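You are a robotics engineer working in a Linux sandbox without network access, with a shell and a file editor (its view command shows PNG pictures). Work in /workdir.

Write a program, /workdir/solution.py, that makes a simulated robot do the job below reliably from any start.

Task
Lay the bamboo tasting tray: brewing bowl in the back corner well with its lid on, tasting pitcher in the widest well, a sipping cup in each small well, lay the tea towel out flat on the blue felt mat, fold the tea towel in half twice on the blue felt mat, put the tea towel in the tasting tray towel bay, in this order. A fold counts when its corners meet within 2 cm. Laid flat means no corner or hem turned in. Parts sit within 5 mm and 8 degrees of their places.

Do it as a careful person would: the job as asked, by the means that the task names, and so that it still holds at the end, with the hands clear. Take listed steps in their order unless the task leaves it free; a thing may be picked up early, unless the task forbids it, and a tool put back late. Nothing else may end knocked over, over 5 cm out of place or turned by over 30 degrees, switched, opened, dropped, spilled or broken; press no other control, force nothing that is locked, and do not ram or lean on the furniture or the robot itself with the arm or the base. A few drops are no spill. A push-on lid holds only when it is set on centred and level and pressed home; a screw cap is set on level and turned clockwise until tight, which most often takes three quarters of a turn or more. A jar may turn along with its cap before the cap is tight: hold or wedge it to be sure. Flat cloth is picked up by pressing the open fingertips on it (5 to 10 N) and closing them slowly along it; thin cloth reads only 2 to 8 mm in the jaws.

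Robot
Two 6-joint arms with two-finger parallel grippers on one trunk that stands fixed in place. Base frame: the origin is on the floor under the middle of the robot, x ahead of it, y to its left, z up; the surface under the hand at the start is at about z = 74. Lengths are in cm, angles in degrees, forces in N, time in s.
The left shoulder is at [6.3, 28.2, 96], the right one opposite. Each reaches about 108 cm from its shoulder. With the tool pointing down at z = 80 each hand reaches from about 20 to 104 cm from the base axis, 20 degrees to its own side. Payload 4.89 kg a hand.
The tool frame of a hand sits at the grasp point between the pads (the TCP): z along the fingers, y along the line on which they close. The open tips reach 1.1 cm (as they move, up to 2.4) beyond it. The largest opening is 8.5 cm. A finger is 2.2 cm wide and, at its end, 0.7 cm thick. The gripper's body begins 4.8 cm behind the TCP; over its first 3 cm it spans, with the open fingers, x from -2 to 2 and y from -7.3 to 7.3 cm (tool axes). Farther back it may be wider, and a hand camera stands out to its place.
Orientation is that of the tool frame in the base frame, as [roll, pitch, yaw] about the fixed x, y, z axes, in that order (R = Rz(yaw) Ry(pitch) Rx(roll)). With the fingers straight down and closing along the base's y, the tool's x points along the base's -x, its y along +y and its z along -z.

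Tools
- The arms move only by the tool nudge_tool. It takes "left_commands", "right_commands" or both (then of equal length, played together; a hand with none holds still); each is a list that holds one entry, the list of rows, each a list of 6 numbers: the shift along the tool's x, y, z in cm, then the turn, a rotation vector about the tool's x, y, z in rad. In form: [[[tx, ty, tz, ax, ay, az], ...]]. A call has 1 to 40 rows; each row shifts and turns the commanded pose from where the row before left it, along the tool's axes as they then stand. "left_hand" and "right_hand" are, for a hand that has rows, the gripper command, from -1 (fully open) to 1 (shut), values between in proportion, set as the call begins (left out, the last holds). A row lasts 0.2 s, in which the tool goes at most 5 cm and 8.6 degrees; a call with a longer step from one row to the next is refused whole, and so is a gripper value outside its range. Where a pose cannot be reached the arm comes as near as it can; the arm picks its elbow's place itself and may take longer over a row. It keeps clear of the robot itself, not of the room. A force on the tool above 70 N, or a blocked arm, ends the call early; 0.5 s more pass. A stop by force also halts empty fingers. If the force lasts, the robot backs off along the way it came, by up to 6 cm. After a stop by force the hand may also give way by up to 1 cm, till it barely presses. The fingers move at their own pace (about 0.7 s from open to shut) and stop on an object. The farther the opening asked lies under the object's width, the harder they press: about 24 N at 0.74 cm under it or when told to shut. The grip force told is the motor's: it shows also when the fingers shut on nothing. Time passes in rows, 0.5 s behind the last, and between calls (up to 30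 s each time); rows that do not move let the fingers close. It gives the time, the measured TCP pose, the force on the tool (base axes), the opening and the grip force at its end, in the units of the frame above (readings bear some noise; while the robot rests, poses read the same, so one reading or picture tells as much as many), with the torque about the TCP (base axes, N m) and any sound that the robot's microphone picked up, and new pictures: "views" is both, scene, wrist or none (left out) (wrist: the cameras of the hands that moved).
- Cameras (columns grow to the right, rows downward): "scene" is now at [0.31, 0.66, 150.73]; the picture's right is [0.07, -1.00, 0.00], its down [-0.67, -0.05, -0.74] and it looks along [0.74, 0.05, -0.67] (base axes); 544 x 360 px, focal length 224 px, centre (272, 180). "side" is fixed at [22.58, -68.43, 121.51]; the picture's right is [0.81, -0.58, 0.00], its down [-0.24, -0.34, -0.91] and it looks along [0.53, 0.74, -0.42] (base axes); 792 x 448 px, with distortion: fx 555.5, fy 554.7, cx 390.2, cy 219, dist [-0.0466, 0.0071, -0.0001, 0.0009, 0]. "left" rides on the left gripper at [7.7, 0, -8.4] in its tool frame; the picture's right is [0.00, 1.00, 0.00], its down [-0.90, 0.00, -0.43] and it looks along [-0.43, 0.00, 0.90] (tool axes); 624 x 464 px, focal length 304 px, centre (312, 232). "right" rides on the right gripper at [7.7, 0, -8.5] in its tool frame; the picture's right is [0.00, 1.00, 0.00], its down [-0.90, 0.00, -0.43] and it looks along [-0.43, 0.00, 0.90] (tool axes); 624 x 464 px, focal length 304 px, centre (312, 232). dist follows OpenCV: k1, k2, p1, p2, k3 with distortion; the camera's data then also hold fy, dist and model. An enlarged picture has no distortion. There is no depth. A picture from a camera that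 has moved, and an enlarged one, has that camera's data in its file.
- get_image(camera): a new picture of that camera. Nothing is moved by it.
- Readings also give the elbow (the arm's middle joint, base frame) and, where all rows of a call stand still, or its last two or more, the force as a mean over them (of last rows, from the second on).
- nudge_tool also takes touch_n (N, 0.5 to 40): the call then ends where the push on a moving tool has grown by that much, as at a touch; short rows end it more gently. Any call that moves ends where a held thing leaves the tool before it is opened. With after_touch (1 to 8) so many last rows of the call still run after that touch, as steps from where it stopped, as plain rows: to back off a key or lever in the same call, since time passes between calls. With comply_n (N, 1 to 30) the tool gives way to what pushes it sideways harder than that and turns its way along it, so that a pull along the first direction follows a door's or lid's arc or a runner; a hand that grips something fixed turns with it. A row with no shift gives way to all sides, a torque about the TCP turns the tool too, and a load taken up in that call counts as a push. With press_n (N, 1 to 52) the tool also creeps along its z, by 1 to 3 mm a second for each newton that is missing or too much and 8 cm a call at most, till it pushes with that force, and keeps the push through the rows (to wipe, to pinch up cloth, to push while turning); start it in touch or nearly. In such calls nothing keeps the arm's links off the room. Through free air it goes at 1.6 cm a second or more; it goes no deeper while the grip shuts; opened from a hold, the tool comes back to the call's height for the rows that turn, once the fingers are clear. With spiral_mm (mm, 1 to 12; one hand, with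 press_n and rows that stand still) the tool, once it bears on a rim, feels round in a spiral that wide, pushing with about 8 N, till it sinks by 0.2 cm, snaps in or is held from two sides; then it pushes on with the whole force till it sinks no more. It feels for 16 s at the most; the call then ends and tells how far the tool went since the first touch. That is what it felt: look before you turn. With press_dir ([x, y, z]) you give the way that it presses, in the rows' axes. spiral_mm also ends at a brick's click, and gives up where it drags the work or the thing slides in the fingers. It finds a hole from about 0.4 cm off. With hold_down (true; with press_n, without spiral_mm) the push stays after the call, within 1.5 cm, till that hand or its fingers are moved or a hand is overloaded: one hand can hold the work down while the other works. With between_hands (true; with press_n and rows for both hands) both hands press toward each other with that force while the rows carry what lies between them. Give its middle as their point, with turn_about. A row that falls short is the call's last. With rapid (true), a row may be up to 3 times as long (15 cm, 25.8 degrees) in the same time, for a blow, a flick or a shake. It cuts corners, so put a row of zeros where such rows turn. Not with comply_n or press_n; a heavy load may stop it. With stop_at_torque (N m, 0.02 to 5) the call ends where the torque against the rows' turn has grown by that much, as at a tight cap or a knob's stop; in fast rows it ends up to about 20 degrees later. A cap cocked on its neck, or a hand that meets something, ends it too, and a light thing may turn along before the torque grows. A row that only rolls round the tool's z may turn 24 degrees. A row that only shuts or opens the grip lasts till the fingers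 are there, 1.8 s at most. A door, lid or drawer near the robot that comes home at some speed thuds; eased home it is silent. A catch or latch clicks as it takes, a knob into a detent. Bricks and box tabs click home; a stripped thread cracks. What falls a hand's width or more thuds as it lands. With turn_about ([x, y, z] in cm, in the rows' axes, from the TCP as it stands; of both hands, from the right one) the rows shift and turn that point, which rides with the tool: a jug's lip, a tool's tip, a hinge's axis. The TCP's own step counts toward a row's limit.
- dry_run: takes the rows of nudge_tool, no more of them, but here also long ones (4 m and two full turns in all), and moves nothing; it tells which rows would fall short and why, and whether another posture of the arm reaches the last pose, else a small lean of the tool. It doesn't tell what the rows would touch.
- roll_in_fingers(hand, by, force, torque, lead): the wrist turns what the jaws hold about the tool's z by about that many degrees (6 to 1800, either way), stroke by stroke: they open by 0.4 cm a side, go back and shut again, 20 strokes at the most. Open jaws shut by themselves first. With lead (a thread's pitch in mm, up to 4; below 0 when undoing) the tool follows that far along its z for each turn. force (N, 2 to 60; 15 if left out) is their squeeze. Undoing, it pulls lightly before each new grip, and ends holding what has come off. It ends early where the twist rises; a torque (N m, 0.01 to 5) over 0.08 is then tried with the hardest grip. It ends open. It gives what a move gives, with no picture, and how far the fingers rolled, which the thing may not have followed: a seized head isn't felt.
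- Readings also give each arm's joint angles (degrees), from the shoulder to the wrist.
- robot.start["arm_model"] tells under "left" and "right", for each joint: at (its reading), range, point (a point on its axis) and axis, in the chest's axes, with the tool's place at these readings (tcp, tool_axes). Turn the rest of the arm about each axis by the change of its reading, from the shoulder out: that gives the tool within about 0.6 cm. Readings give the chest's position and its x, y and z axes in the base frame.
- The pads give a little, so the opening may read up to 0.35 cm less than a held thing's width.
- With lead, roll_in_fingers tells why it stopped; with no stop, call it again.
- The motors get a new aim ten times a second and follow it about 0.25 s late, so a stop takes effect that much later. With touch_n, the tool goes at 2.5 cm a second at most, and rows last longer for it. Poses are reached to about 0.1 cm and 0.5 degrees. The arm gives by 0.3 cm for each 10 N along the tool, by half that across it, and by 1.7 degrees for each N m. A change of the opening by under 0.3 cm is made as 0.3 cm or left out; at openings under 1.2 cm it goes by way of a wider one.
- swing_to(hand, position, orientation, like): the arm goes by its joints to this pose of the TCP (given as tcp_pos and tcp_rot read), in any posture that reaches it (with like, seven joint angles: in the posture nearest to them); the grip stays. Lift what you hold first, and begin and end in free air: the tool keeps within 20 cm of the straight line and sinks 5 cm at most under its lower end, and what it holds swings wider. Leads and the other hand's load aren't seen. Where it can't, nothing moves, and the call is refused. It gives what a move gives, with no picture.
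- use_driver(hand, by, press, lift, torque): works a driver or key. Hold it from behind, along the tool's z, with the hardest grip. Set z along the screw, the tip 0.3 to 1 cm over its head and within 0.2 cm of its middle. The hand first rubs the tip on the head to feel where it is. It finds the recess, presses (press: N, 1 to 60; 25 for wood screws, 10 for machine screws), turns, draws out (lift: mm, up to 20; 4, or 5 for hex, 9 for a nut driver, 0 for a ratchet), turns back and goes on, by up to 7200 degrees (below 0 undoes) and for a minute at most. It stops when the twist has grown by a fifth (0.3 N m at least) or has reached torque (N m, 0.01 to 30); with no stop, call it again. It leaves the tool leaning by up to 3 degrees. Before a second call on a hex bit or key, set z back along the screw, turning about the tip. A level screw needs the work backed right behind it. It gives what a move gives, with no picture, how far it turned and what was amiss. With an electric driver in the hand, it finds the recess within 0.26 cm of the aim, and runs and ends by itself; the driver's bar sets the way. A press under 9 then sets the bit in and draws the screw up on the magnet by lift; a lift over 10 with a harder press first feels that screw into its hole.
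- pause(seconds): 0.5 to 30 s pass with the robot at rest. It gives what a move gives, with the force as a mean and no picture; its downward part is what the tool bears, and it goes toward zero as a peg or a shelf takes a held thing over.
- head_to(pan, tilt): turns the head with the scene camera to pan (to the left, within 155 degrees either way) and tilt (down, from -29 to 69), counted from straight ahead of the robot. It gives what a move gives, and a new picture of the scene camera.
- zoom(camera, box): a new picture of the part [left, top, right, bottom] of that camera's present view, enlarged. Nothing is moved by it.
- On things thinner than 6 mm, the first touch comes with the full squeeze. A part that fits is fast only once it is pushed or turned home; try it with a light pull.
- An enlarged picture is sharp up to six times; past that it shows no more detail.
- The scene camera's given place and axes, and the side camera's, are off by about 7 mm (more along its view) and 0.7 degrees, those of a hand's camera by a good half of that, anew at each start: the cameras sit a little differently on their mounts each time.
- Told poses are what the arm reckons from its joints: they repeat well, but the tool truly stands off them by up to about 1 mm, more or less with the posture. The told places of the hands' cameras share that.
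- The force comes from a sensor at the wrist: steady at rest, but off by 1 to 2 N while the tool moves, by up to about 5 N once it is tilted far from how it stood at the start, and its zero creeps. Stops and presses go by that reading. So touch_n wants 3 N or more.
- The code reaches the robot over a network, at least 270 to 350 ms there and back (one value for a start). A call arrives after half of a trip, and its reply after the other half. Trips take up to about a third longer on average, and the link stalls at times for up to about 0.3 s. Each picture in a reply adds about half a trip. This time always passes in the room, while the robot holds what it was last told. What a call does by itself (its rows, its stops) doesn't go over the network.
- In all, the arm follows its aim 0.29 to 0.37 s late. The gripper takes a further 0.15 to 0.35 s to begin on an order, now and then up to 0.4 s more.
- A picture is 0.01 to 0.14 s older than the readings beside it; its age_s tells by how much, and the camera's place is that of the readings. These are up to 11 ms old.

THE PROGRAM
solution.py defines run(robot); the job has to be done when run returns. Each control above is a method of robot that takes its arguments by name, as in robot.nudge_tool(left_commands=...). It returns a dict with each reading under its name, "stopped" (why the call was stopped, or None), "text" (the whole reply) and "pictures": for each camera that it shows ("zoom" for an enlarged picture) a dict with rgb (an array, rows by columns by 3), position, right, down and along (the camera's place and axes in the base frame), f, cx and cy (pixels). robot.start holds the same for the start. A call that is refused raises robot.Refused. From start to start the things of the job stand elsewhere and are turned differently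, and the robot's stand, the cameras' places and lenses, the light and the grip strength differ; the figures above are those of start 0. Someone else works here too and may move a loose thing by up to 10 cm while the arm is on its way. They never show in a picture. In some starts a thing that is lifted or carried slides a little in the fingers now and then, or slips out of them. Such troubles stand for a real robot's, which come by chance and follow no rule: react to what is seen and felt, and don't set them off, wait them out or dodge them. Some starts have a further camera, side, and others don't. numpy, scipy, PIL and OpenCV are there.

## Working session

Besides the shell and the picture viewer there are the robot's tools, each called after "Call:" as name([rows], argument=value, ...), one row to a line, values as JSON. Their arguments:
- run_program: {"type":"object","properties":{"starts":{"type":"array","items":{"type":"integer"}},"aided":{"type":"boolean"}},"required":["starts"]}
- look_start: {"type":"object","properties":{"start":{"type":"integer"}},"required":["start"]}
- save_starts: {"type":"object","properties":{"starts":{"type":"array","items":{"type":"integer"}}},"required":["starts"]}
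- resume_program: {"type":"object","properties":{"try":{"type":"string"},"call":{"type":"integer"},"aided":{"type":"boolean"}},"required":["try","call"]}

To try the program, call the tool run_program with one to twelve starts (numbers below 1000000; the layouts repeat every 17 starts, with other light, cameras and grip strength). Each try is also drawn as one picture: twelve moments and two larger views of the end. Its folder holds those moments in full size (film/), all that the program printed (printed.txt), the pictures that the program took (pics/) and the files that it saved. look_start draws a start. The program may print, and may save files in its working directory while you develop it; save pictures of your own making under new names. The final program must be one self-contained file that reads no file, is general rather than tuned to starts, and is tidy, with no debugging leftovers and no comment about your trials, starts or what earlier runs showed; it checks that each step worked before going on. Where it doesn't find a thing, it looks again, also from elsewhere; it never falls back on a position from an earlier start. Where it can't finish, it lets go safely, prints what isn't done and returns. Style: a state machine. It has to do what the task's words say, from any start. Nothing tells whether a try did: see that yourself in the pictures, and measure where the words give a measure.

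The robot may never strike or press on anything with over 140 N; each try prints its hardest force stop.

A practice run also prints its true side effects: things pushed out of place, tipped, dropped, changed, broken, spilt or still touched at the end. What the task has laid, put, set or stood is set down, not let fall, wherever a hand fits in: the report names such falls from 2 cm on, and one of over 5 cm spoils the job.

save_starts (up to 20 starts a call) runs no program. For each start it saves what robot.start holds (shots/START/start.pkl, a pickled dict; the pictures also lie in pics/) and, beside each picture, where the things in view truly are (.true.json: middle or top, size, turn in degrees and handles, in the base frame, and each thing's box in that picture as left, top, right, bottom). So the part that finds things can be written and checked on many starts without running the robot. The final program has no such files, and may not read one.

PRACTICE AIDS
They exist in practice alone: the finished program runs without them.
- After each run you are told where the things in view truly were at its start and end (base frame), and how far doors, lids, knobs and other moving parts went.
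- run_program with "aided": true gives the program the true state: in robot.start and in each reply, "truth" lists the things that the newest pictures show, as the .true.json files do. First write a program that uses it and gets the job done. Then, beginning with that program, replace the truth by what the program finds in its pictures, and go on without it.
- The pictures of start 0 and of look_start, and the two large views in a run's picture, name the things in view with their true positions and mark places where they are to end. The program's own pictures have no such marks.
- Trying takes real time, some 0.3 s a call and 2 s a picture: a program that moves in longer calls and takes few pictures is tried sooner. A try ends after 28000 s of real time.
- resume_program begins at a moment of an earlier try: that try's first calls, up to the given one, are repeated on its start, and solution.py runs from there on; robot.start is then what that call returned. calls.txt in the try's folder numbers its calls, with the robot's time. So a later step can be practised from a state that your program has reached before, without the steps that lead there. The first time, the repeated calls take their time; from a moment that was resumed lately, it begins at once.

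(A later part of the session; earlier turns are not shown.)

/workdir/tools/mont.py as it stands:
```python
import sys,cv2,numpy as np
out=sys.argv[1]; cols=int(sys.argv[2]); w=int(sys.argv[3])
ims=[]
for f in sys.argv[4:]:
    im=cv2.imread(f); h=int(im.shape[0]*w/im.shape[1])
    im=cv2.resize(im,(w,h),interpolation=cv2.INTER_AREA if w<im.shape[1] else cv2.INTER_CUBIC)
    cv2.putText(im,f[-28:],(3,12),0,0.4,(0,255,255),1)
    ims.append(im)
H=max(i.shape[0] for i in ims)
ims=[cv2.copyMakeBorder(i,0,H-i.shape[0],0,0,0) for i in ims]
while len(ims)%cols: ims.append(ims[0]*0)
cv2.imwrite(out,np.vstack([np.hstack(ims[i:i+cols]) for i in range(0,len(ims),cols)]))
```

```bash
cd /workdir; for s in 1 2 4 6 3 9; do echo == $s; tail -n 22 runs/020_start$s/log.txt | cut -c1-260 | grep -v '^      >' | tail -n 16; done; ls runs/020_start3 runs/020_start3/pics
```

```text
== 1
  [42 t=85.4 178s n=2 ] l [66.73, 4.5, 78.14] F[0.7, -0.1, 0.2] w=5.57 g=0.0 r [66.76, -15.53, 78.18] F[0.0, -0.3, 0.1] w=5.52 g=0.1 
      tw [[93.3, 8.6, 74.5], [95.1, -18.8, 74.5], [65.6, -20.2, 74.5], [65.0, 6.0, 74.9]] 76.0 0.98
  [43 t=87.5 181s n=5 ] l [66.68, 4.55, 86.15] F[0.0, 0.3, 0.0] w=5.57 g=0.0 r [66.7, -15.53, 86.22] F[-0.4, -0.1, -0.4] w=5.52 g=0.0 
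  [44 t=89.8 183s n=6 ] l [78.99, 5.38, 103.38] F[-0.1, 0.0, 0.1] w=8.52 g=0.1 r [78.92, -16.47, 103.32] F[0.0, 0.0, 0.0] w=8.52 g=0.0 
  [45 pic left]
  [46 pic right]
LOOK 46 it1 area 791 [79.6  -6.06] 3.5 [29.89 27.39] [26.94 27.54 25.82 28.86] [0.38 0.09 0.4  0.29] True own [[93.3, 8.6, 74.5], [95.1, -18.8, 74.5], [65.6, -20.2, 74.5], [65.0, 6.0, 74.9]] 0.98 76.0
PLAN {'left': (array([92.5 ,  6.62]), -86, np.float64(-0.9848077530122081)), 'right': (array([ 94.41, -17.04]), 94, np.float64(-0.9993908270190958))}
  [47 t=94.1 189s n=6 ] l [92.59, 7.04, 81.84] F[0.3, 0.3, 0.3] w=3.6 g=0.1 r [94.51, -17.1, 81.74] F[0.1, -0.3, -0.1] w=3.6 g=0.0 
  [48 t=97.1 194s n=10 {'touch_n': 4}] l [92.53, 7.05, 77.25] F[-0.3, 0.4, 0.2] w=3.6 g=0.0 r [94.47, -17.15, 77.25] F[-0.5, 0.1, 0.1] w=3.6 g=0.2 
  [49 t=98.9 200s n=4 {'press_n': 7.0}] l [92.58, 7.01, 77.05] F[0.1, 2.6, 5.7] w=3.65 g=0.6 r [94.43, -17.12, 76.86] F[0.5, 0.1, 7.4] w=3.65 g=0.7 
      tw [[93.3, 8.5, 74.5], [95.1, -18.8, 74.5], [65.6, -20.2, 74.5], [65.0, 6.0, 74.9]] 76.0 0.98
  [50 t=101.2 208s n=2 {'press_n': 7.0}] l [92.51, 6.85, 77.21] F[-1.8, -1.2, 6.4] w=0.24 g=20.8 r [94.35, -17.11, 77.0] F[-2.1, 0.4, 7.0] w=0.0 g=17.1 
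      tw [[92.5, 7.6, 74.5], [95.2, -18.4, 74.5], [66.6, -20.6, 74.5], [65.9, 6.6, 74.5]] 75.4 0.96
  [51 t=102.6 212s n=2 ] l [92.58, 6.94, 77.39] F[0.1, -0.1, 0.5] w=0.24 g=21.0 r [94.39, -17.12, 77.21] F[-0.1, -0.4, -0.2] w=0.0 g=17.2 
      tw [[92.6, 7.8, 74.5], [95.7, -18.4, 74.5], [66.7, -20.5, 74.5], [66.0, 6.6, 74.5]] 75.5 0.96
== 2
  [42 t=83.2 175s n=2 ] l [66.82, 4.43, 78.23] F[-0.2, 0.0, 0.1] w=5.58 g=0.1 r [66.93, -15.4, 78.17] F[0.9, 0.6, -0.5] w=5.54 g=0.0 
      tw [[93.4, 8.6, 74.5], [94.8, -18.7, 74.5], [65.9, -20.1, 74.5], [65.4, 5.9, 74.5]] 75.8 0.97
  [43 t=85.1 177s n=5 ] l [66.83, 4.42, 86.25] F[-0.5, -0.1, 0.1] w=5.58 g=0.1 r [66.89, -15.39, 86.13] F[1.0, 0.9, -0.8] w=5.54 g=0.1 
  [44 t=87.3 180s n=6 ] l [78.96, 5.47, 103.34] F[-0.1, 0.0, 0.0] w=8.5 g=0.0 r [79.09, -16.54, 103.32] F[0.2, 0.4, -0.2] w=8.5 g=0.1 
  [45 pic left]
  [46 pic right]
LOOK 46 it1 area 784 [79.66 -6.04] 3.9 [29.99 27.29] [26.65 28.06 25.23 28.44] [0.34 0.15 0.58 0.26] True own [[93.4, 8.6, 74.5], [94.8, -18.7, 74.5], [65.9, -20.1, 74.5], [65.4, 5.9, 74.5]] 0.97 75.8
PLAN {'left': (array([92.53,  6.69]), -86, np.float64(-0.9848077530122081)), 'right': (array([ 94.37, -16.7 ]), 94, np.float64(-0.9993908270190958))}
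  [47 t=90.7 187s n=6 ] l [92.5, 7.07, 81.86] F[0.0, 0.3, 0.0] w=3.63 g=0.0 r [94.3, -16.69, 81.85] F[0.2, 0.9, 0.5] w=3.63 g=0.0 
  [48 t=93.7 191s n=10 {'touch_n': 4}] l [92.51, 7.1, 77.28] F[-0.6, 0.5, 0.6] w=3.63 g=0.0 r [94.45, -16.84, 77.07] F[0.2, 1.3, -0.7] w=3.63 g=0.0 
      tw [[93.4, 8.6, 74.5], [95.1, -18.8, 74.5], [65.9, -20.1, 74.5], [65.4, 5.9, 74.5]] 75.6 0.98
  [49 t=95.5 194s n=4 {'press_n': 7.0}] l [92.56, 7.02, 76.93] F[-0.8, 2.4, 7.2] w=3.67 g=1.4 r [94.33, -16.83, 76.83] F[0.3, 0.2, 8.0] w=3.71 g=1.4 
  [50 t=97.5 204s n=2 {'press_n': 7.0}] l [92.57, 6.89, 77.11] F[-0.8, -1.5, 7.3] w=0.2 g=35.7 r [94.33, -16.78, 76.98] F[-1.6, 1.4, 6.5] w=0.12 g=35.8 
      tw [[92.6, 7.9, 74.5], [94.8, -18.6, 74.4], [67.5, -20.9, 74.5], [66.2, 6.3, 74.5]] 75.7 0.93
  [51 t=98.8 209s n=2 ] l [92.53, 6.97, 77.26] F[-0.4, 0.4, -0.2] w=0.2 g=35.6 r [94.43, -16.77, 77.14] F[0.6, 1.1, 0.8] w=0.0 g=35.6 
      tw [[92.5, 8.0, 74.6], [94.8, -18.4, 74.5], [67.5, -20.9, 74.5], [66.2, 6.3, 74.5]] 75.9 0.94
== 4
      tw [[92.6, 9.9, 74.5], [95.3, -17.1, 74.5], [66.1, -19.8, 75.4], [66.8, 5.6, 75.9]] 77.1 0.94
  [42 t=85.4 190s n=2 ] l [66.9, 4.45, 78.23] F[0.2, -0.1, 0.0] w=5.55 g=0.1 r [67.05, -14.92, 78.06] F[0.6, -0.4, 0.1] w=5.49 g=0.1 
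      tw [[92.6, 9.9, 74.5], [95.3, -17.1, 74.5], [66.0, -19.7, 74.5], [65.0, 5.7, 74.5]] 75.5 1.0
  [43 t=87.5 192s n=5 ] l [66.96, 4.39, 86.19] F[0.0, -0.5, 0.2] w=5.55 g=0.2 r [67.08, -14.94, 86.07] F[-0.2, -0.1, -0.2] w=5.49 g=0.0 
  [44 t=89.7 194s n=6 ] l [79.05, 5.63, 103.38] F[0.0, -0.8, 0.2] w=8.53 g=0.0 r [79.11, -16.46, 103.36] F[0.2, -0.2, 0.6] w=8.49 g=0.0 
  [45 pic left]
  [46 pic right]
LOOK 46 it1 area 809 [79.38 -5.03] 5.6 [30.05 27.56] [26.54 28.15 26.18 29.  ] [0.31 0.25 0.19 0.36] True own [[92.6, 9.9, 74.5], [95.3, -17.1, 74.5], [66.0, -19.7, 74.5], [65.0, 5.7, 74.5]] 1.0 75.5
PLAN {'left': (array([91.99,  8.01]), -84, np.float64(-0.9975640502598243)), 'right': (array([ 94.39, -15.21]), 96, np.float64(-0.9902680687415703))}
  [47 t=93.6 200s n=6 ] l [92.11, 8.08, 81.76] F[-0.1, -0.6, 0.1] w=3.63 g=0.0 r [94.46, -15.48, 81.86] F[-0.1, 0.0, 0.6] w=3.63 g=0.1 
  [48 t=96.7 205s n=10 {'touch_n': 4}] l [92.03, 8.13, 77.28] F[-0.3, -0.5, 0.7] w=3.63 g=0.1 r [94.42, -15.48, 77.22] F[0.1, 0.1, 1.1] w=3.63 g=0.2 
  [49 t=98.5 209s n=4 {'press_n': 7.0}] l [92.01, 8.09, 76.88] F[-0.5, -0.6, 7.3] w=3.69 g=0.5 r [94.44, -15.48, 76.93] F[0.3, -1.9, 6.5] w=3.69 g=0.9 
  [50 t=100.5 217s n=2 {'press_n': 7.0}] l [91.99, 8.04, 77.0] F[-0.7, -0.1, 6.8] w=0.0 g=19.3 r [94.41, -15.36, 77.08] F[-1.4, 2.6, 7.5] w=0.25 g=23.4 
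      tw [[92.1, 9.4, 74.5], [94.8, -17.1, 74.5], [68.0, -20.1, 74.5], [66.5, 5.7, 74.5]] 75.6 0.94
  [51 t=102.1 223s n=2 ] l [91.99, 8.08, 77.24] F[-0.2, -0.4, 0.1] w=0.0 g=18.8 r [94.36, -15.49, 77.26] F[-0.4, -0.2, 0.1] w=0.25 g=23.5 stopped in row 2 (left hand): the held thing left the tool; the commanded pose is now the 
      tw [[94.0, 9.9, 74.5], [94.8, -17.2, 74.6], [68.0, -20.1, 74.5], [66.5, 5.7, 74.5]] 75.7 0.96
== 6
      tw [[93.3, 9.0, 74.5], [95.0, -18.2, 74.5], [65.7, -19.5, 74.7], [66.8, 6.6, 77.2]] 77.2 0.93
  [42 t=82.3 180s n=2 ] l [66.79, 4.66, 78.24] F[0.0, -0.4, 0.3] w=5.56 g=0.1 r [66.84, -15.52, 78.2] F[0.4, 0.2, 1.7] w=5.53 g=0.0 
      tw [[93.3, 9.0, 74.5], [95.0, -18.2, 74.5], [65.7, -19.6, 74.5], [64.3, 6.7, 74.8]] 75.3 0.99
  [43 t=84.2 182s n=5 ] l [66.8, 4.7, 86.22] F[0.1, -0.2, -0.3] w=5.56 g=0.0 r [66.87, -15.53, 86.16] F[0.4, 0.4, 0.9] w=5.53 g=0.0 
  [44 t=86.3 185s n=6 ] l [79.1, 5.65, 103.33] F[-0.2, -0.2, -0.3] w=8.52 g=0.1 r [79.08, -16.47, 103.36] F[0.4, 0.0, 0.7] w=8.52 g=0.1 
  [45 pic left]
  [46 pic right]
LOOK 46 it1 area 804 [79.54 -5.62] 3.5 [29.99 27.45] [26.77 28.78 26.09 28.86] [0.4  0.07 0.34 0.31] True own [[93.3, 9.0, 74.5], [95.0, -18.2, 74.5], [65.7, -19.6, 74.5], [64.3, 6.7, 74.8]] 0.99 75.3
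PLAN {'left': (array([92.6 ,  7.18]), -86, np.float64(-0.9902680687415703)), 'right': (array([ 94.19, -16.33]), 94, np.float64(-0.9993908270190958))}
  [47 t=90.0 190s n=6 ] l [92.54, 7.48, 81.72] F[0.2, 0.4, -0.3] w=3.6 g=0.1 r [94.26, -16.41, 81.69] F[0.3, 0.5, 0.5] w=3.64 g=0.1 
  [48 t=92.7 193s n=9 {'touch_n': 4}] l [92.65, 7.46, 77.37] F[0.1, 0.0, 0.3] w=3.6 g=0.0 r [94.16, -16.41, 77.21] F[0.6, 0.1, 1.5] w=3.64 g=0.1 
  [49 t=94.5 197s n=4 {'press_n': 7.0}] l [92.6, 7.46, 77.0] F[-0.1, 1.2, 6.2] w=3.6 g=0.2 r [94.17, -16.38, 76.85] F[-0.1, 0.2, 8.0] w=3.67 g=0.1 
  [50 t=96.6 207s n=2 {'press_n': 7.0}] l [92.58, 7.36, 77.15] F[-2.5, 0.4, 8.2] w=0.0 g=32.7 r [94.16, -16.39, 76.98] F[-2.4, 0.8, 6.2] w=0.2 g=42.6 
      tw [[92.5, 8.6, 74.4], [94.9, -17.7, 74.5], [67.8, -20.6, 74.5], [65.9, 6.3, 74.9]] 75.3 0.94
  [51 t=97.9 214s n=2 ] l [92.6, 7.43, 77.24] F[0.0, 0.6, 0.1] w=0.0 g=33.1 r [94.11, -16.48, 77.25] F[-0.2, 1.9, 0.2] w=0.2 g=42.8 
      tw [[92.9, 8.4, 74.5], [94.7, -17.8, 74.5], [67.8, -20.6, 74.5], [65.8, 6.3, 74.8]] 75.6 0.95
== 3
  [48 t=95.8 205s n=10 {'touch_n': 4}] l [92.21, 7.55, 77.3] F[-0.6, 0.2, 0.6] w=3.63 g=0.1 r [94.22, -16.07, 77.18] F[0.2, 0.1, -0.4] w=3.57 g=0.1 
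  [49 t=97.7 210s n=4 {'press_n': 7.0}] l [92.21, 7.54, 76.79] F[0.3, 0.1, 6.7] w=3.63 g=0.6 r [94.21, -16.04, 76.84] F[-0.5, -1.2, 7.2] w=3.6 g=0.6 
  [50 t=99.7 216s n=2 {'press_n': 7.0}] l [92.2, 7.47, 76.94] F[-2.5, 0.9, 7.6] w=0.24 g=31.2 r [94.19, -15.95, 77.0] F[0.7, 1.2, 7.1] w=0.15 g=30.7 
      tw [[92.1, 9.1, 74.5], [94.5, -17.8, 74.4], [67.3, -19.9, 74.5], [65.5, 6.8, 75.0]] 75.7 0.94
  [51 t=101.1 222s n=2 ] l [92.21, 7.45, 77.13] F[-0.5, -0.6, 0.3] w=0.24 g=31.0 r [94.24, -16.05, 77.18] F[0.0, 0.6, 0.2] w=0.15 g=31.2 
      tw [[92.1, 9.1, 74.7], [94.5, -17.8, 74.6], [67.3, -19.9, 74.5], [65.6, 6.8, 75.0]] 75.9 0.94
PINCH [(0.24, 31.0), (0.15, 31.2)]
  [52 zoom]
      tw [[92.1, 9.1, 74.7], [94.4, -17.8, 74.6], [67.3, -19.9, 74.5], [65.6, 6.8, 75.0]] 75.9 0.95
  [53 zoom]
      tw [[92.1, 9.1, 74.7], [94.4, -17.9, 74.5], [67.3, -19.9, 74.5], [65.6, 6.8, 75.0]] 75.9 0.95
PINCHED [[92.1, 9.1, 74.7], [94.4, -17.9, 74.5], [67.3, -19.9, 74.5], [65.6, 6.8, 75.0]]
  [54 t=107.6 270s n=22 ] l [72.67, 5.82, 82.4] F[0.6, -1.0, 0.7] w=0.24 g=31.5 r [74.4, -17.55, 82.4] F[-0.1, 1.3, -0.3] w=0.15 g=31.4 
      tw [[72.6, 7.7, 80.1], [74.6, -19.3, 79.5], [67.3, -19.9, 74.5], [65.5, 6.8, 74.9]] 81.3 0.51
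  [55 pic left]
  [56 pic right]
== 9
  [50 t=94.9 204s n=2 {'press_n': 7.0}] l [92.72, 7.02, 77.33] F[-1.0, -3.5, 8.9] w=0.21 g=31.1 r [94.41, -16.53, 76.96] F[-2.6, 1.3, 7.0] w=0.16 g=31.1 
      tw [[92.7, 8.7, 74.4], [94.7, -18.2, 74.4], [67.6, -20.5, 74.5], [65.8, 6.5, 74.5]] 75.6 0.93
  [51 t=96.2 210s n=2 ] l [92.72, 7.18, 77.38] F[0.7, -1.9, 0.0] w=0.21 g=31.3 r [94.49, -16.57, 77.08] F[-0.1, 1.9, -0.2] w=0.16 g=30.8 
      tw [[92.7, 8.9, 74.5], [94.6, -18.0, 74.5], [67.6, -20.5, 74.5], [65.8, 6.5, 74.5]] 75.6 0.94
PINCH [(0.21, 31.3), (0.16, 30.8)]
  [52 zoom]
      tw [[92.7, 8.9, 74.5], [94.6, -18.0, 74.5], [67.7, -20.4, 74.5], [65.8, 6.5, 74.5]] 75.6 0.94
  [53 zoom]
PINCHED [[92.7, 8.9, 74.5], [94.6, -18.0, 74.5], [67.7, -20.4, 74.5], [65.8, 6.5, 74.5]]
  [54 t=102.5 240s n=22 ] l [72.7, 5.61, 82.56] F[0.7, -3.3, 0.0] w=0.21 g=30.6 r [74.38, -17.89, 82.49] F[-0.4, 3.9, -0.2] w=0.07 g=30.8 
      tw [[72.7, 7.8, 80.0], [74.9, -19.3, 79.5], [67.6, -20.5, 74.5], [65.8, 6.5, 74.5]] 81.1 0.51
  [55 pic left]
      tw [[72.7, 7.8, 80.0], [75.0, -19.3, 79.5], [67.6, -20.5, 74.5], [65.8, 6.5, 74.5]] 81.0 0.51
  [56 pic right]
      tw [[72.7, 7.8, 79.9], [74.9, -19.3, 79.5], [67.6, -20.5, 74.5], [65.7, 6.5, 74.5]] 81.0 0.51
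RIM left [64.3   5.07] [66.01  5.19]
runs/020_start3:
calls.txt
film
film.png
j_052_f0_l.png
j_053_f0_r.png
log.txt
pics
printed.txt
solution.py
v_026_it0.png
v_046_it1.png

runs/020_start3/pics:
000_left.json
000_left.png
000_right.json
000_right.png
000_scene.json
000_scene.png
000_side.json
000_side.png
001_scene.json
001_scene.png
004_right.json
004_right.png
007_right.json
007_right.png
010_right.json
010_right.png
012_right.json
012_right.png
015_right.json
015_right.png
019_left.json
019_left.png
021_left.json
021_left.png
024_left.json
024_left.png
027_left.json
027_left.png
029_left.json
029_left.png
032_left.json
032_left.png
033_right.json
033_right.png
051_left.json
051_left.png
058_left.json
058_left.png
059_right.json
059_right.png
067_zoom.json
067_zoom.png
068_zoom.json
068_zoom.png
071_left.json
071_left.png
072_right.json
072_right.png
```

```bash
cd /workdir; python tools/mont.py out/m.png 3 520 runs/020_start3/v_046_it1.png runs/020_start3/j_052_f0_l.png runs/020_start3/j_053_f0_r.png runs/020_start3/pics/071_left.png runs/020_start3/pics/072_right.png runs/020_start1/v_046_it1.png; ls runs/020_start1/film
```

```text
00_0s.png
01_7s.png
02_13s.png
03_27s.png
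04_40s.png
05_47s.png
06_59s.png
07_64s.png
08_75s.png
09_90s.png
10_97s.png
11_103s.png
```

View /workdir/out/m.png

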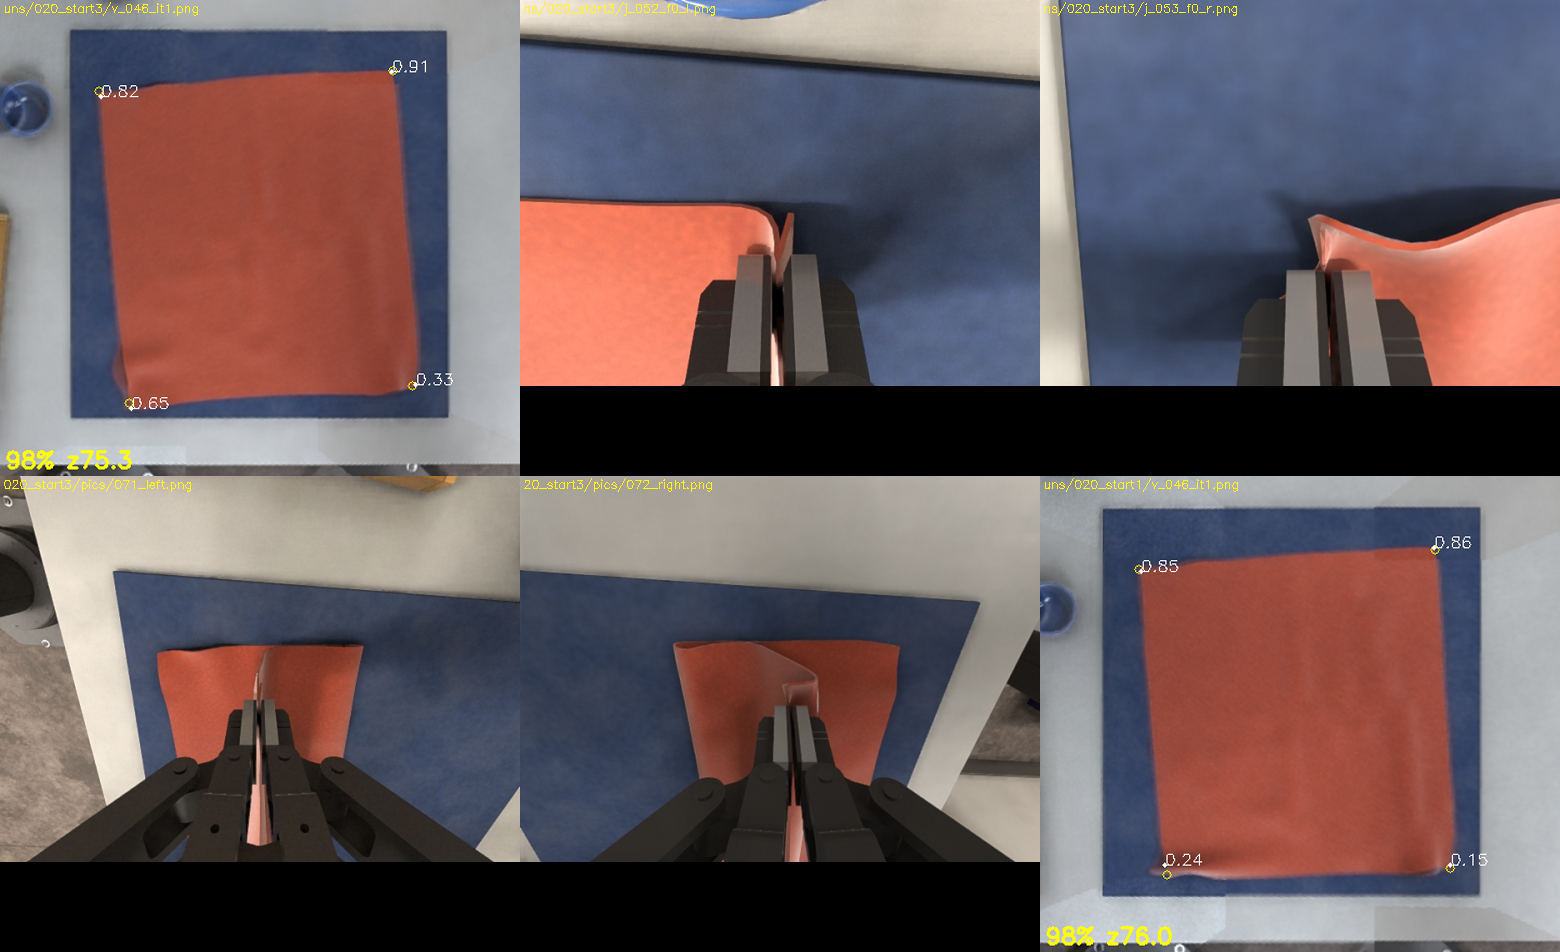

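```bash
cd /workdir; cat dev/e10.py | head -80; grep -h -E '^(VARIANT|PINCH|EXP|RESULT|TEST)' runs/017_start*/log.txt | cut -c1-200 | head -70
```

```text
def jaw(r,b,h,name):
    p=r.zoom(camera=h,box=[212,250,412,400])['pictures']['zoom']
    cv2.imwrite('j_%03d_%s_%s.png'%(r.n,name,h[0]),p['rgb'][...,::-1])
def grab(r,c,plan,pics=''):
    b=c.body
    b.travel_both({h:raised(p,4) for h,(p,y) in plan.items()},opening=PINCH_OPENING)
    for h,(p,y) in plan.items():
        c.pinch(h,p); log('PINCH',h,b.opening(h),b.squeeze(h)); resqueeze(r,b,h,2)
        if pics: jaw(r,b,h,pics+'pinch')
    return all(c.holds(h) for h in HANDS)
def hang(r,c,plan,line,pics=''):
    b=c.body
    L,R=c.tips('left')[:2],c.tips('right')[:2]; d=dist(L,R); yaws={h:y-line for h,(p,y) in plan.items()}
    mid=(L+R)/2; hang=c.mat.centre+(-3,0); Z=MAT_Z+31; rot=wrap(90-line)
    way=[both(c,mid,line,d-.5,MAT_Z+7,yaws)]+[both(c,mid+s*(hang-mid),line+s*rot,d-.5,MAT_Z+7+s*24,yaws) for s in (.25,.5,.75,1)]
    why=b.move(paths(way),step=2.5)
    if why: log('LOST',why[:60]); b.shift(HANDS,(MAT_Z+8-b.position('left')[2])*UP); c.release(HANDS); return None,None
    d-=.5; t0=tension(b)
    for k in range(8):
        step=1.
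        b.move(paths([both(c,hang,90,d+step,Z,yaws)]),step=.4); d+=step
        t=tension(b)-t0; log('TENSION',round(d,1),round(t,2))
        if t>.9: d-=t/2.2; break
    r.get_image(camera='scene')
    log('HANG',d,own(r).tolist(),r.tw['top_z'],c.tips('left'),c.tips('right'),b.opening('left'),b.squeeze('left'),b.opening('right'),b.squeeze('right'))
    if pics:
        for h in HANDS: jaw(r,b,h,pics+'hang')
    return d,yaws
def lay(r,c,d,yaws,R,near,pics=''):
    b=c.body; m=c.mat.centre
    def P(*xz): return paths([both(c,m+(x,0),90,d,MAT_Z+z,yaws) for x,z in xz])
    if R=='plain': b.move(P((15,30),(13,25.5),(near+4,5),(near,1.0)),step=2.2,settle=1)
    else: b.move(P((15,30),(13,25.5),(near+4,6),(near-(0 if R=='drop' else 1.5),3.2)),step=2.2,settle=1)
    if R in('back','press','pressgo'): b.move(P((near-1.5,1.8),(near+.5,.5)),step=.6,settle=1)
    if pics:
        for h in HANDS: jaw(r,b,h,pics+'down')
    if R=='press':
        b.hold(HANDS,rows=3,press_n=3); b.hold(HANDS,rows=6,opening=4.5,press_n=3)
    elif R=='pressgo':
        b.hold(HANDS,rows=3,press_n=3); b.shift(HANDS,np.array([-2.,0,0]),step=.35,opening=4.5,press_n=3)
    else: b.hold(HANDS,rows=2,opening=4.5)
    b.shift(HANDS,5*UP,step=2.)
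    if pics:
        for h in HANDS: jaw(r,b,h,pics+'rel')
def run(robot):
    global PINCH_OPENING
    v=which(robot); r,j,b,c=setup(robot,False)
    R=['back','press','drop','pressgo'][v%4]; op,ac=[(3.6,2.1),(3.6,1.5),(2.6,1.7),(2.6,1.0),(3.6,.8),(2.0,1.4)][v//2]
    log('VARIANT',R,op,ac)
    PINCH_OPENING=3.6
    cost,plan,line=plan_pair(c,np.array([66.9,-22.2]),np.array([73.8,-42.5]),np.array([77.4,-31.9]),1.8,2.5)
    if not grab(r,c,plan): return
    d,yaws=hang(r,c,plan,line)
    if not d: return
    lay(r,c,d,yaws,R,-15,'1')
    t=c.look(c.mat.centre); snap(r,c,t,'it1')
    O=own(r); PINCH_OPENING=op
    cost,plan,line=plan_pair(c,O[0,:2],O[1,:2],t.centre,1.5,ac)
    log('PLAN',cost,line)
    if plan is None or not grab(r,c,plan,'2'): log('FAILPINCH'); return
    d,yaws=hang(r,c,plan,line,'2')
    if not d: return
    lay(r,c,d,yaws,['plain','drop'][v%2],-13,'2')
    t=c.look(c.mat.centre); snap(r,c,t,'it2')
    # wipe the near hem outward
    O=own(r); ne=O[np.argsort(O[:,0])[:2]]; ne=ne[np.argsort(-ne[:,1])]; x0=t.box.centre[0]-t.box.size[0]/2
    mode=v%3; log('WIPE',mode,x0)
    pts={h:np.array([[p[0]-.8,p[0]+1.5,p[0]+1.5][mode],p[1]-SIDE[h]*3]) for h,p in zip(HANDS,ne)}
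    b.travel_both({h:by_tips(lifted(p,MAT_Z+3),tool_down(-90*SIDE[h])) for h,p in pts.items()},opening=0.)
    b.move({h:[by_tips(lifted(p,MAT_Z+.3),tool_down(-90*SIDE[h]))] for h,p in pts.items()},step=.8,settle=1)
    if mode<2:
        b.hold(HANDS,rows=3,press_n=2.5); b.shift(HANDS,np.array([-6.,0,0]),step=.6,press_n=2.5)
    else: b.shift(HANDS,np.array([-8.,0,0]),step=.6)
    b.shift(HANDS,5*UP,step=2.)
    t=c.look(c.mat.centre); snap(r,c,t,'it3')
VARIANT back 3.6 2.1
PINCH left 0.23 6.7
PINCH right 0.41 6.7
PINCH left 0.23 9.4
PINCH right 0.23 8.8
VARIANT press 3.6 2.1
PINCH left 0.24 6.6
PINCH right 0.36 20.9
PINCH left 0.29 2.5
PINCH right 0.24 20.9
VARIANT drop 2.0 1.4
PINCH left 0.21 28.5
PINCH right 0.4 7.4
PINCH left 0.08 0.1
PINCH right 0.04 0.1
VARIANT pressgo 2.0 1.4
PINCH left 0.23 19.7
PINCH right 0.35 19.7
PINCH left 0.08 0.1
PINCH right 0.0 0.0
VARIANT drop 3.6 1.5
PINCH left 0.2 35.4
PINCH right 0.31 35.5
PINCH left 0.23 35.7
PINCH right 0.23 9.6
VARIANT pressgo 3.6 1.5
PINCH left 0.21 30.5
PINCH right 0.39 8.4
PINCH left 0.24 30.8
PINCH right 0.24 13.4
VARIANT back 2.6 1.7
PINCH left 0.25 3.6
PINCH right 0.31 23.9
PINCH left 0.19 24.2
PINCH right 0.0 19.4
VARIANT press 2.6 1.7
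PINCH left 0.24 3.7
PINCH right 0.32 30.2
PINCH left 0.24 10.9
PINCH right 0.0 9.0
VARIANT drop 2.6 1.0
PINCH left 0.2 42.4
PINCH right 0.41 9.3
PINCH left 0.2 42.5
PINCH right 0.2 9.0
VARIANT pressgo 2.6 1.0
PINCH left 0.23 5.3
PINCH right 0.41 3.7
PINCH left 0.0 17.7
PINCH right 0.17 23.4
VARIANT back 3.6 0.8
PINCH left 0.25 5.5
PINCH right 0.32 25.9
PINCH left 0.14 25.7
PINCH right 0.25 25.7
VARIANT press 3.6 0.8
PINCH left 0.23 5.4
PINCH right 0.32 31.0
PINCH left 0.16 30.7
PINCH right 0.28 4.9
```

```bash
cd /workdir; grep -h -E '^PINCH ' runs/019_start*/log.txt runs/020_start*/log.txt | tr '\n' ' '; for s in 7 8 10 0 5 11; do echo; grep -E "press_n|^  \[.*n=2 \]" runs/020_start$s/log.txt | tail -n 3 | cut -c1-220; done
```

```text
PINCH [(0.2, 23.4), (0.2, 23.6)] PINCH [(0.2, 23.8), (0.23, 23.5)] PINCH [(0.19, 20.6), (0.17, 20.2)] PINCH [(0.24, 20.8), (0.24, 20.9)] PINCH [(0.21, 42.7), (0.15, 43.2)] PINCH [(0.21, 43.1), (0.21, 42.8)] PINCH [(0.2, 20.0), (0.2, 19.9)] PINCH [(0.2, 35.4), (0.16, 35.6)] PINCH [(0.24, 31.1), (0.15, 31.0)] PINCH [(0.15, 31.0), (0.24, 31.0)] PINCH [(0.24, 30.2), (0.24, 30.9)] PINCH [(0.19, 23.6), (0.19, 23.6)] PINCH [(0.19, 23.9), (0.19, 23.9)] PINCH [(0.25, 23.7), (0.25, 23.5)] PINCH [(0.24, 30.8), (0.16, 31.1)] PINCH [(0.24, 30.8), (0.24, 30.6)] PINCH [(0.15, 42.9), (0.15, 42.5)] PINCH [(0.2, 42.7), (0.2, 43.2)] PINCH [(0.2, 23.6), (0.2, 24.0)] PINCH [(0.22, 26.4), (0.22, 26.0)] PINCH [(0.21, 30.8), (0.16, 31.0)] PINCH [(0.23, 30.6), (0.23, 31.0)] PINCH [(0.2, 23.9), (0.17, 23.5)] PINCH [(0.17, 23.8), (0.23, 23.9)] PINCH [(0.2, 23.0), (0.17, 23.9)] PINCH [(0.2, 23.7), (0.23, 23.7)] PINCH [(0.24, 20.9), (0.19, 20.2)] PINCH [(0.21, 43.2), (0.15, 42.2)] PINCH [(0.2, 20.0), (0.2, 19.8)] PINCH [(0.23, 20.1), (0.23, 18.9)] PINCH [(0.23, 35.8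), (0.16, 35.6)] PINCH [(0.21, 31.2), (0.15, 31.1)] PINCH [(0.24, 31.0), (0.15, 31.2)] PINCH [(0.15, 23.9), (0.15, 23.7)] PINCH [(0.24, 31.1), (0.19, 30.7)] PINCH [(0.16, 30.4), (0.24, 30.7)] PINCH [(0.24, 31.3), (0.16, 31.0)] PINCH [(0.2, 43.2), (0.15, 42.8)] PINCH [(0.23, 23.6), (0.2, 24.0)] PINCH [(0.22, 25.8), (0.14, 26.1)] PINCH [(0.21, 30.9), (0.16, 31.5)] PINCH [(0.21, 31.3), (0.16, 30.8)] 
  [51 t=100.3 213s n=4 {'press_n': 7.0}] l [92.66, 6.25, 76.96] F[-2.1, 3.1, 7.1] w=3.68 g=1.7 r [93.97, -17.58, 76.8] F[0.1, 0.8, 7.1] w=3.68 g=0.2 
  [52 t=102.5 221s n=2 {'press_n': 7.0}] l [92.58, 6.08, 77.09] F[-3.1, 0.6, 6.4] w=0.0 g=19.2 r [93.96, -17.56, 76.96] F[-0.5, -0.2, 7.1] w=0.17 g=24.1 
  [53 t=103.9 225s n=2 ] l [92.63, 6.22, 77.16] F[-0.3, 1.4, -0.1] w=0.0 g=19.0 r [93.95, -17.58, 77.18] F[0.4, -0.1, 0.9] w=0.17 g=24.3 

  [49 t=93.9 213s n=4 {'press_n': 7.0}] l [93.69, 6.3, 77.04] F[-1.0, 3.0, 6.6] w=3.64 g=1.3 r [94.52, -18.1, 76.83] F[0.1, 0.2, 6.9] w=3.67 g=0.1 
  [50 t=95.8 219s n=2 {'press_n': 7.0}] l [93.62, 6.14, 77.17] F[-2.6, -0.9, 8.4] w=0.22 g=25.8 r [94.46, -18.1, 76.94] F[-1.0, -0.1, 6.8] w=0.0 g=20.8 
  [51 t=97.2 225s n=2 ] l [93.64, 6.21, 77.2] F[-0.1, -0.7, -0.3] w=0.22 g=26.4 r [94.45, -18.1, 77.05] F[-0.3, -0.1, -0.2] w=0.0 g=21.0 

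  [49 t=99.0 205s n=4 {'press_n': 7.0}] l [92.47, 6.91, 76.94] F[0.1, 1.7, 7.4] w=3.59 g=0.9 r [94.19, -17.21, 76.75] F[0.3, -0.3, 7.5] w=3.65 g=0.9 
  [50 t=101.2 213s n=2 {'press_n': 7.0}] l [92.43, 6.76, 77.08] F[-1.5, -0.7, 7.2] w=0.0 g=33.2 r [94.1, -17.16, 76.87] F[-1.7, -0.6, 6.8] w=0.0 g=34.6 
  [51 t=102.7 219s n=2 ] l [92.51, 6.86, 77.24] F[-0.3, 0.4, -0.4] w=0.0 g=33.0 r [94.18, -17.19, 77.04] F[0.2, -0.6, -0.1] w=0.0 g=35.1 

  [88 t=197.0 425s n=4 {'press_n': 7.0}] l [94.22, 7.05, 77.04] F[1.0, 3.8, 6.9] w=3.68 g=0.8 r [94.05, -17.38, 76.9] F[0.0, -0.2, 8.0] w=3.65 g=0.6 
  [89 t=199.1 431s n=2 {'press_n': 7.0}] l [94.23, 6.91, 77.17] F[-0.9, -0.6, 6.8] w=0.2 g=23.8 r [94.0, -17.35, 77.04] F[-0.5, -0.7, 6.8] w=0.23 g=22.9 
  [90 t=200.5 437s n=2 ] l [94.27, 6.95, 77.2] F[1.2, -1.4, 0.1] w=0.2 g=23.7 r [94.04, -17.31, 77.22] F[-0.5, 0.7, 0.1] w=0.23 g=23.7 

  [67 t=139.7 334s n=4 {'press_n': 7.0}] l [91.12, 6.71, 76.88] F[0.0, 0.8, 7.5] w=3.68 g=1.1 r [91.17, -19.1, 76.89] F[-1.6, -0.4, 8.3] w=3.65 g=1.2 
  [68 t=141.8 340s n=2 {'press_n': 7.0}] l [91.17, 6.6, 77.1] F[-0.5, -1.6, 8.2] w=0.24 g=30.6 r [91.15, -19.08, 77.02] F[-2.1, -0.8, 6.6] w=0.16 g=30.4 
  [69 t=143.2 345s n=2 ] l [91.14, 6.71, 77.19] F[-0.6, -1.0, 0.1] w=0.24 g=31.3 r [91.14, -19.07, 77.18] F[-0.3, 1.0, 0.0] w=0.16 g=31.0 

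  [49 t=95.1 191s n=4 {'press_n': 7.0}] l [92.54, 6.86, 76.92] F[-1.1, -0.3, 8.5] w=3.71 g=0.9 r [94.17, -17.07, 76.79] F[-0.6, -0.2, 7.0] w=3.67 g=0.8 
  [50 t=97.0 198s n=2 {'press_n': 7.0}] l [92.47, 6.82, 77.05] F[-0.9, -0.2, 6.5] w=0.23 g=20.6 r [94.15, -17.04, 76.96] F[-3.9, -0.9, 6.8] w=0.23 g=19.9 
  [51 t=98.3 202s n=2 ] l [92.5, 6.86, 77.14] F[-0.2, -0.4, -0.3] w=0.23 g=20.1 r [94.14, -17.04, 77.07] F[-0.9, 0.1, -0.2] w=0.23 g=18.9 
```

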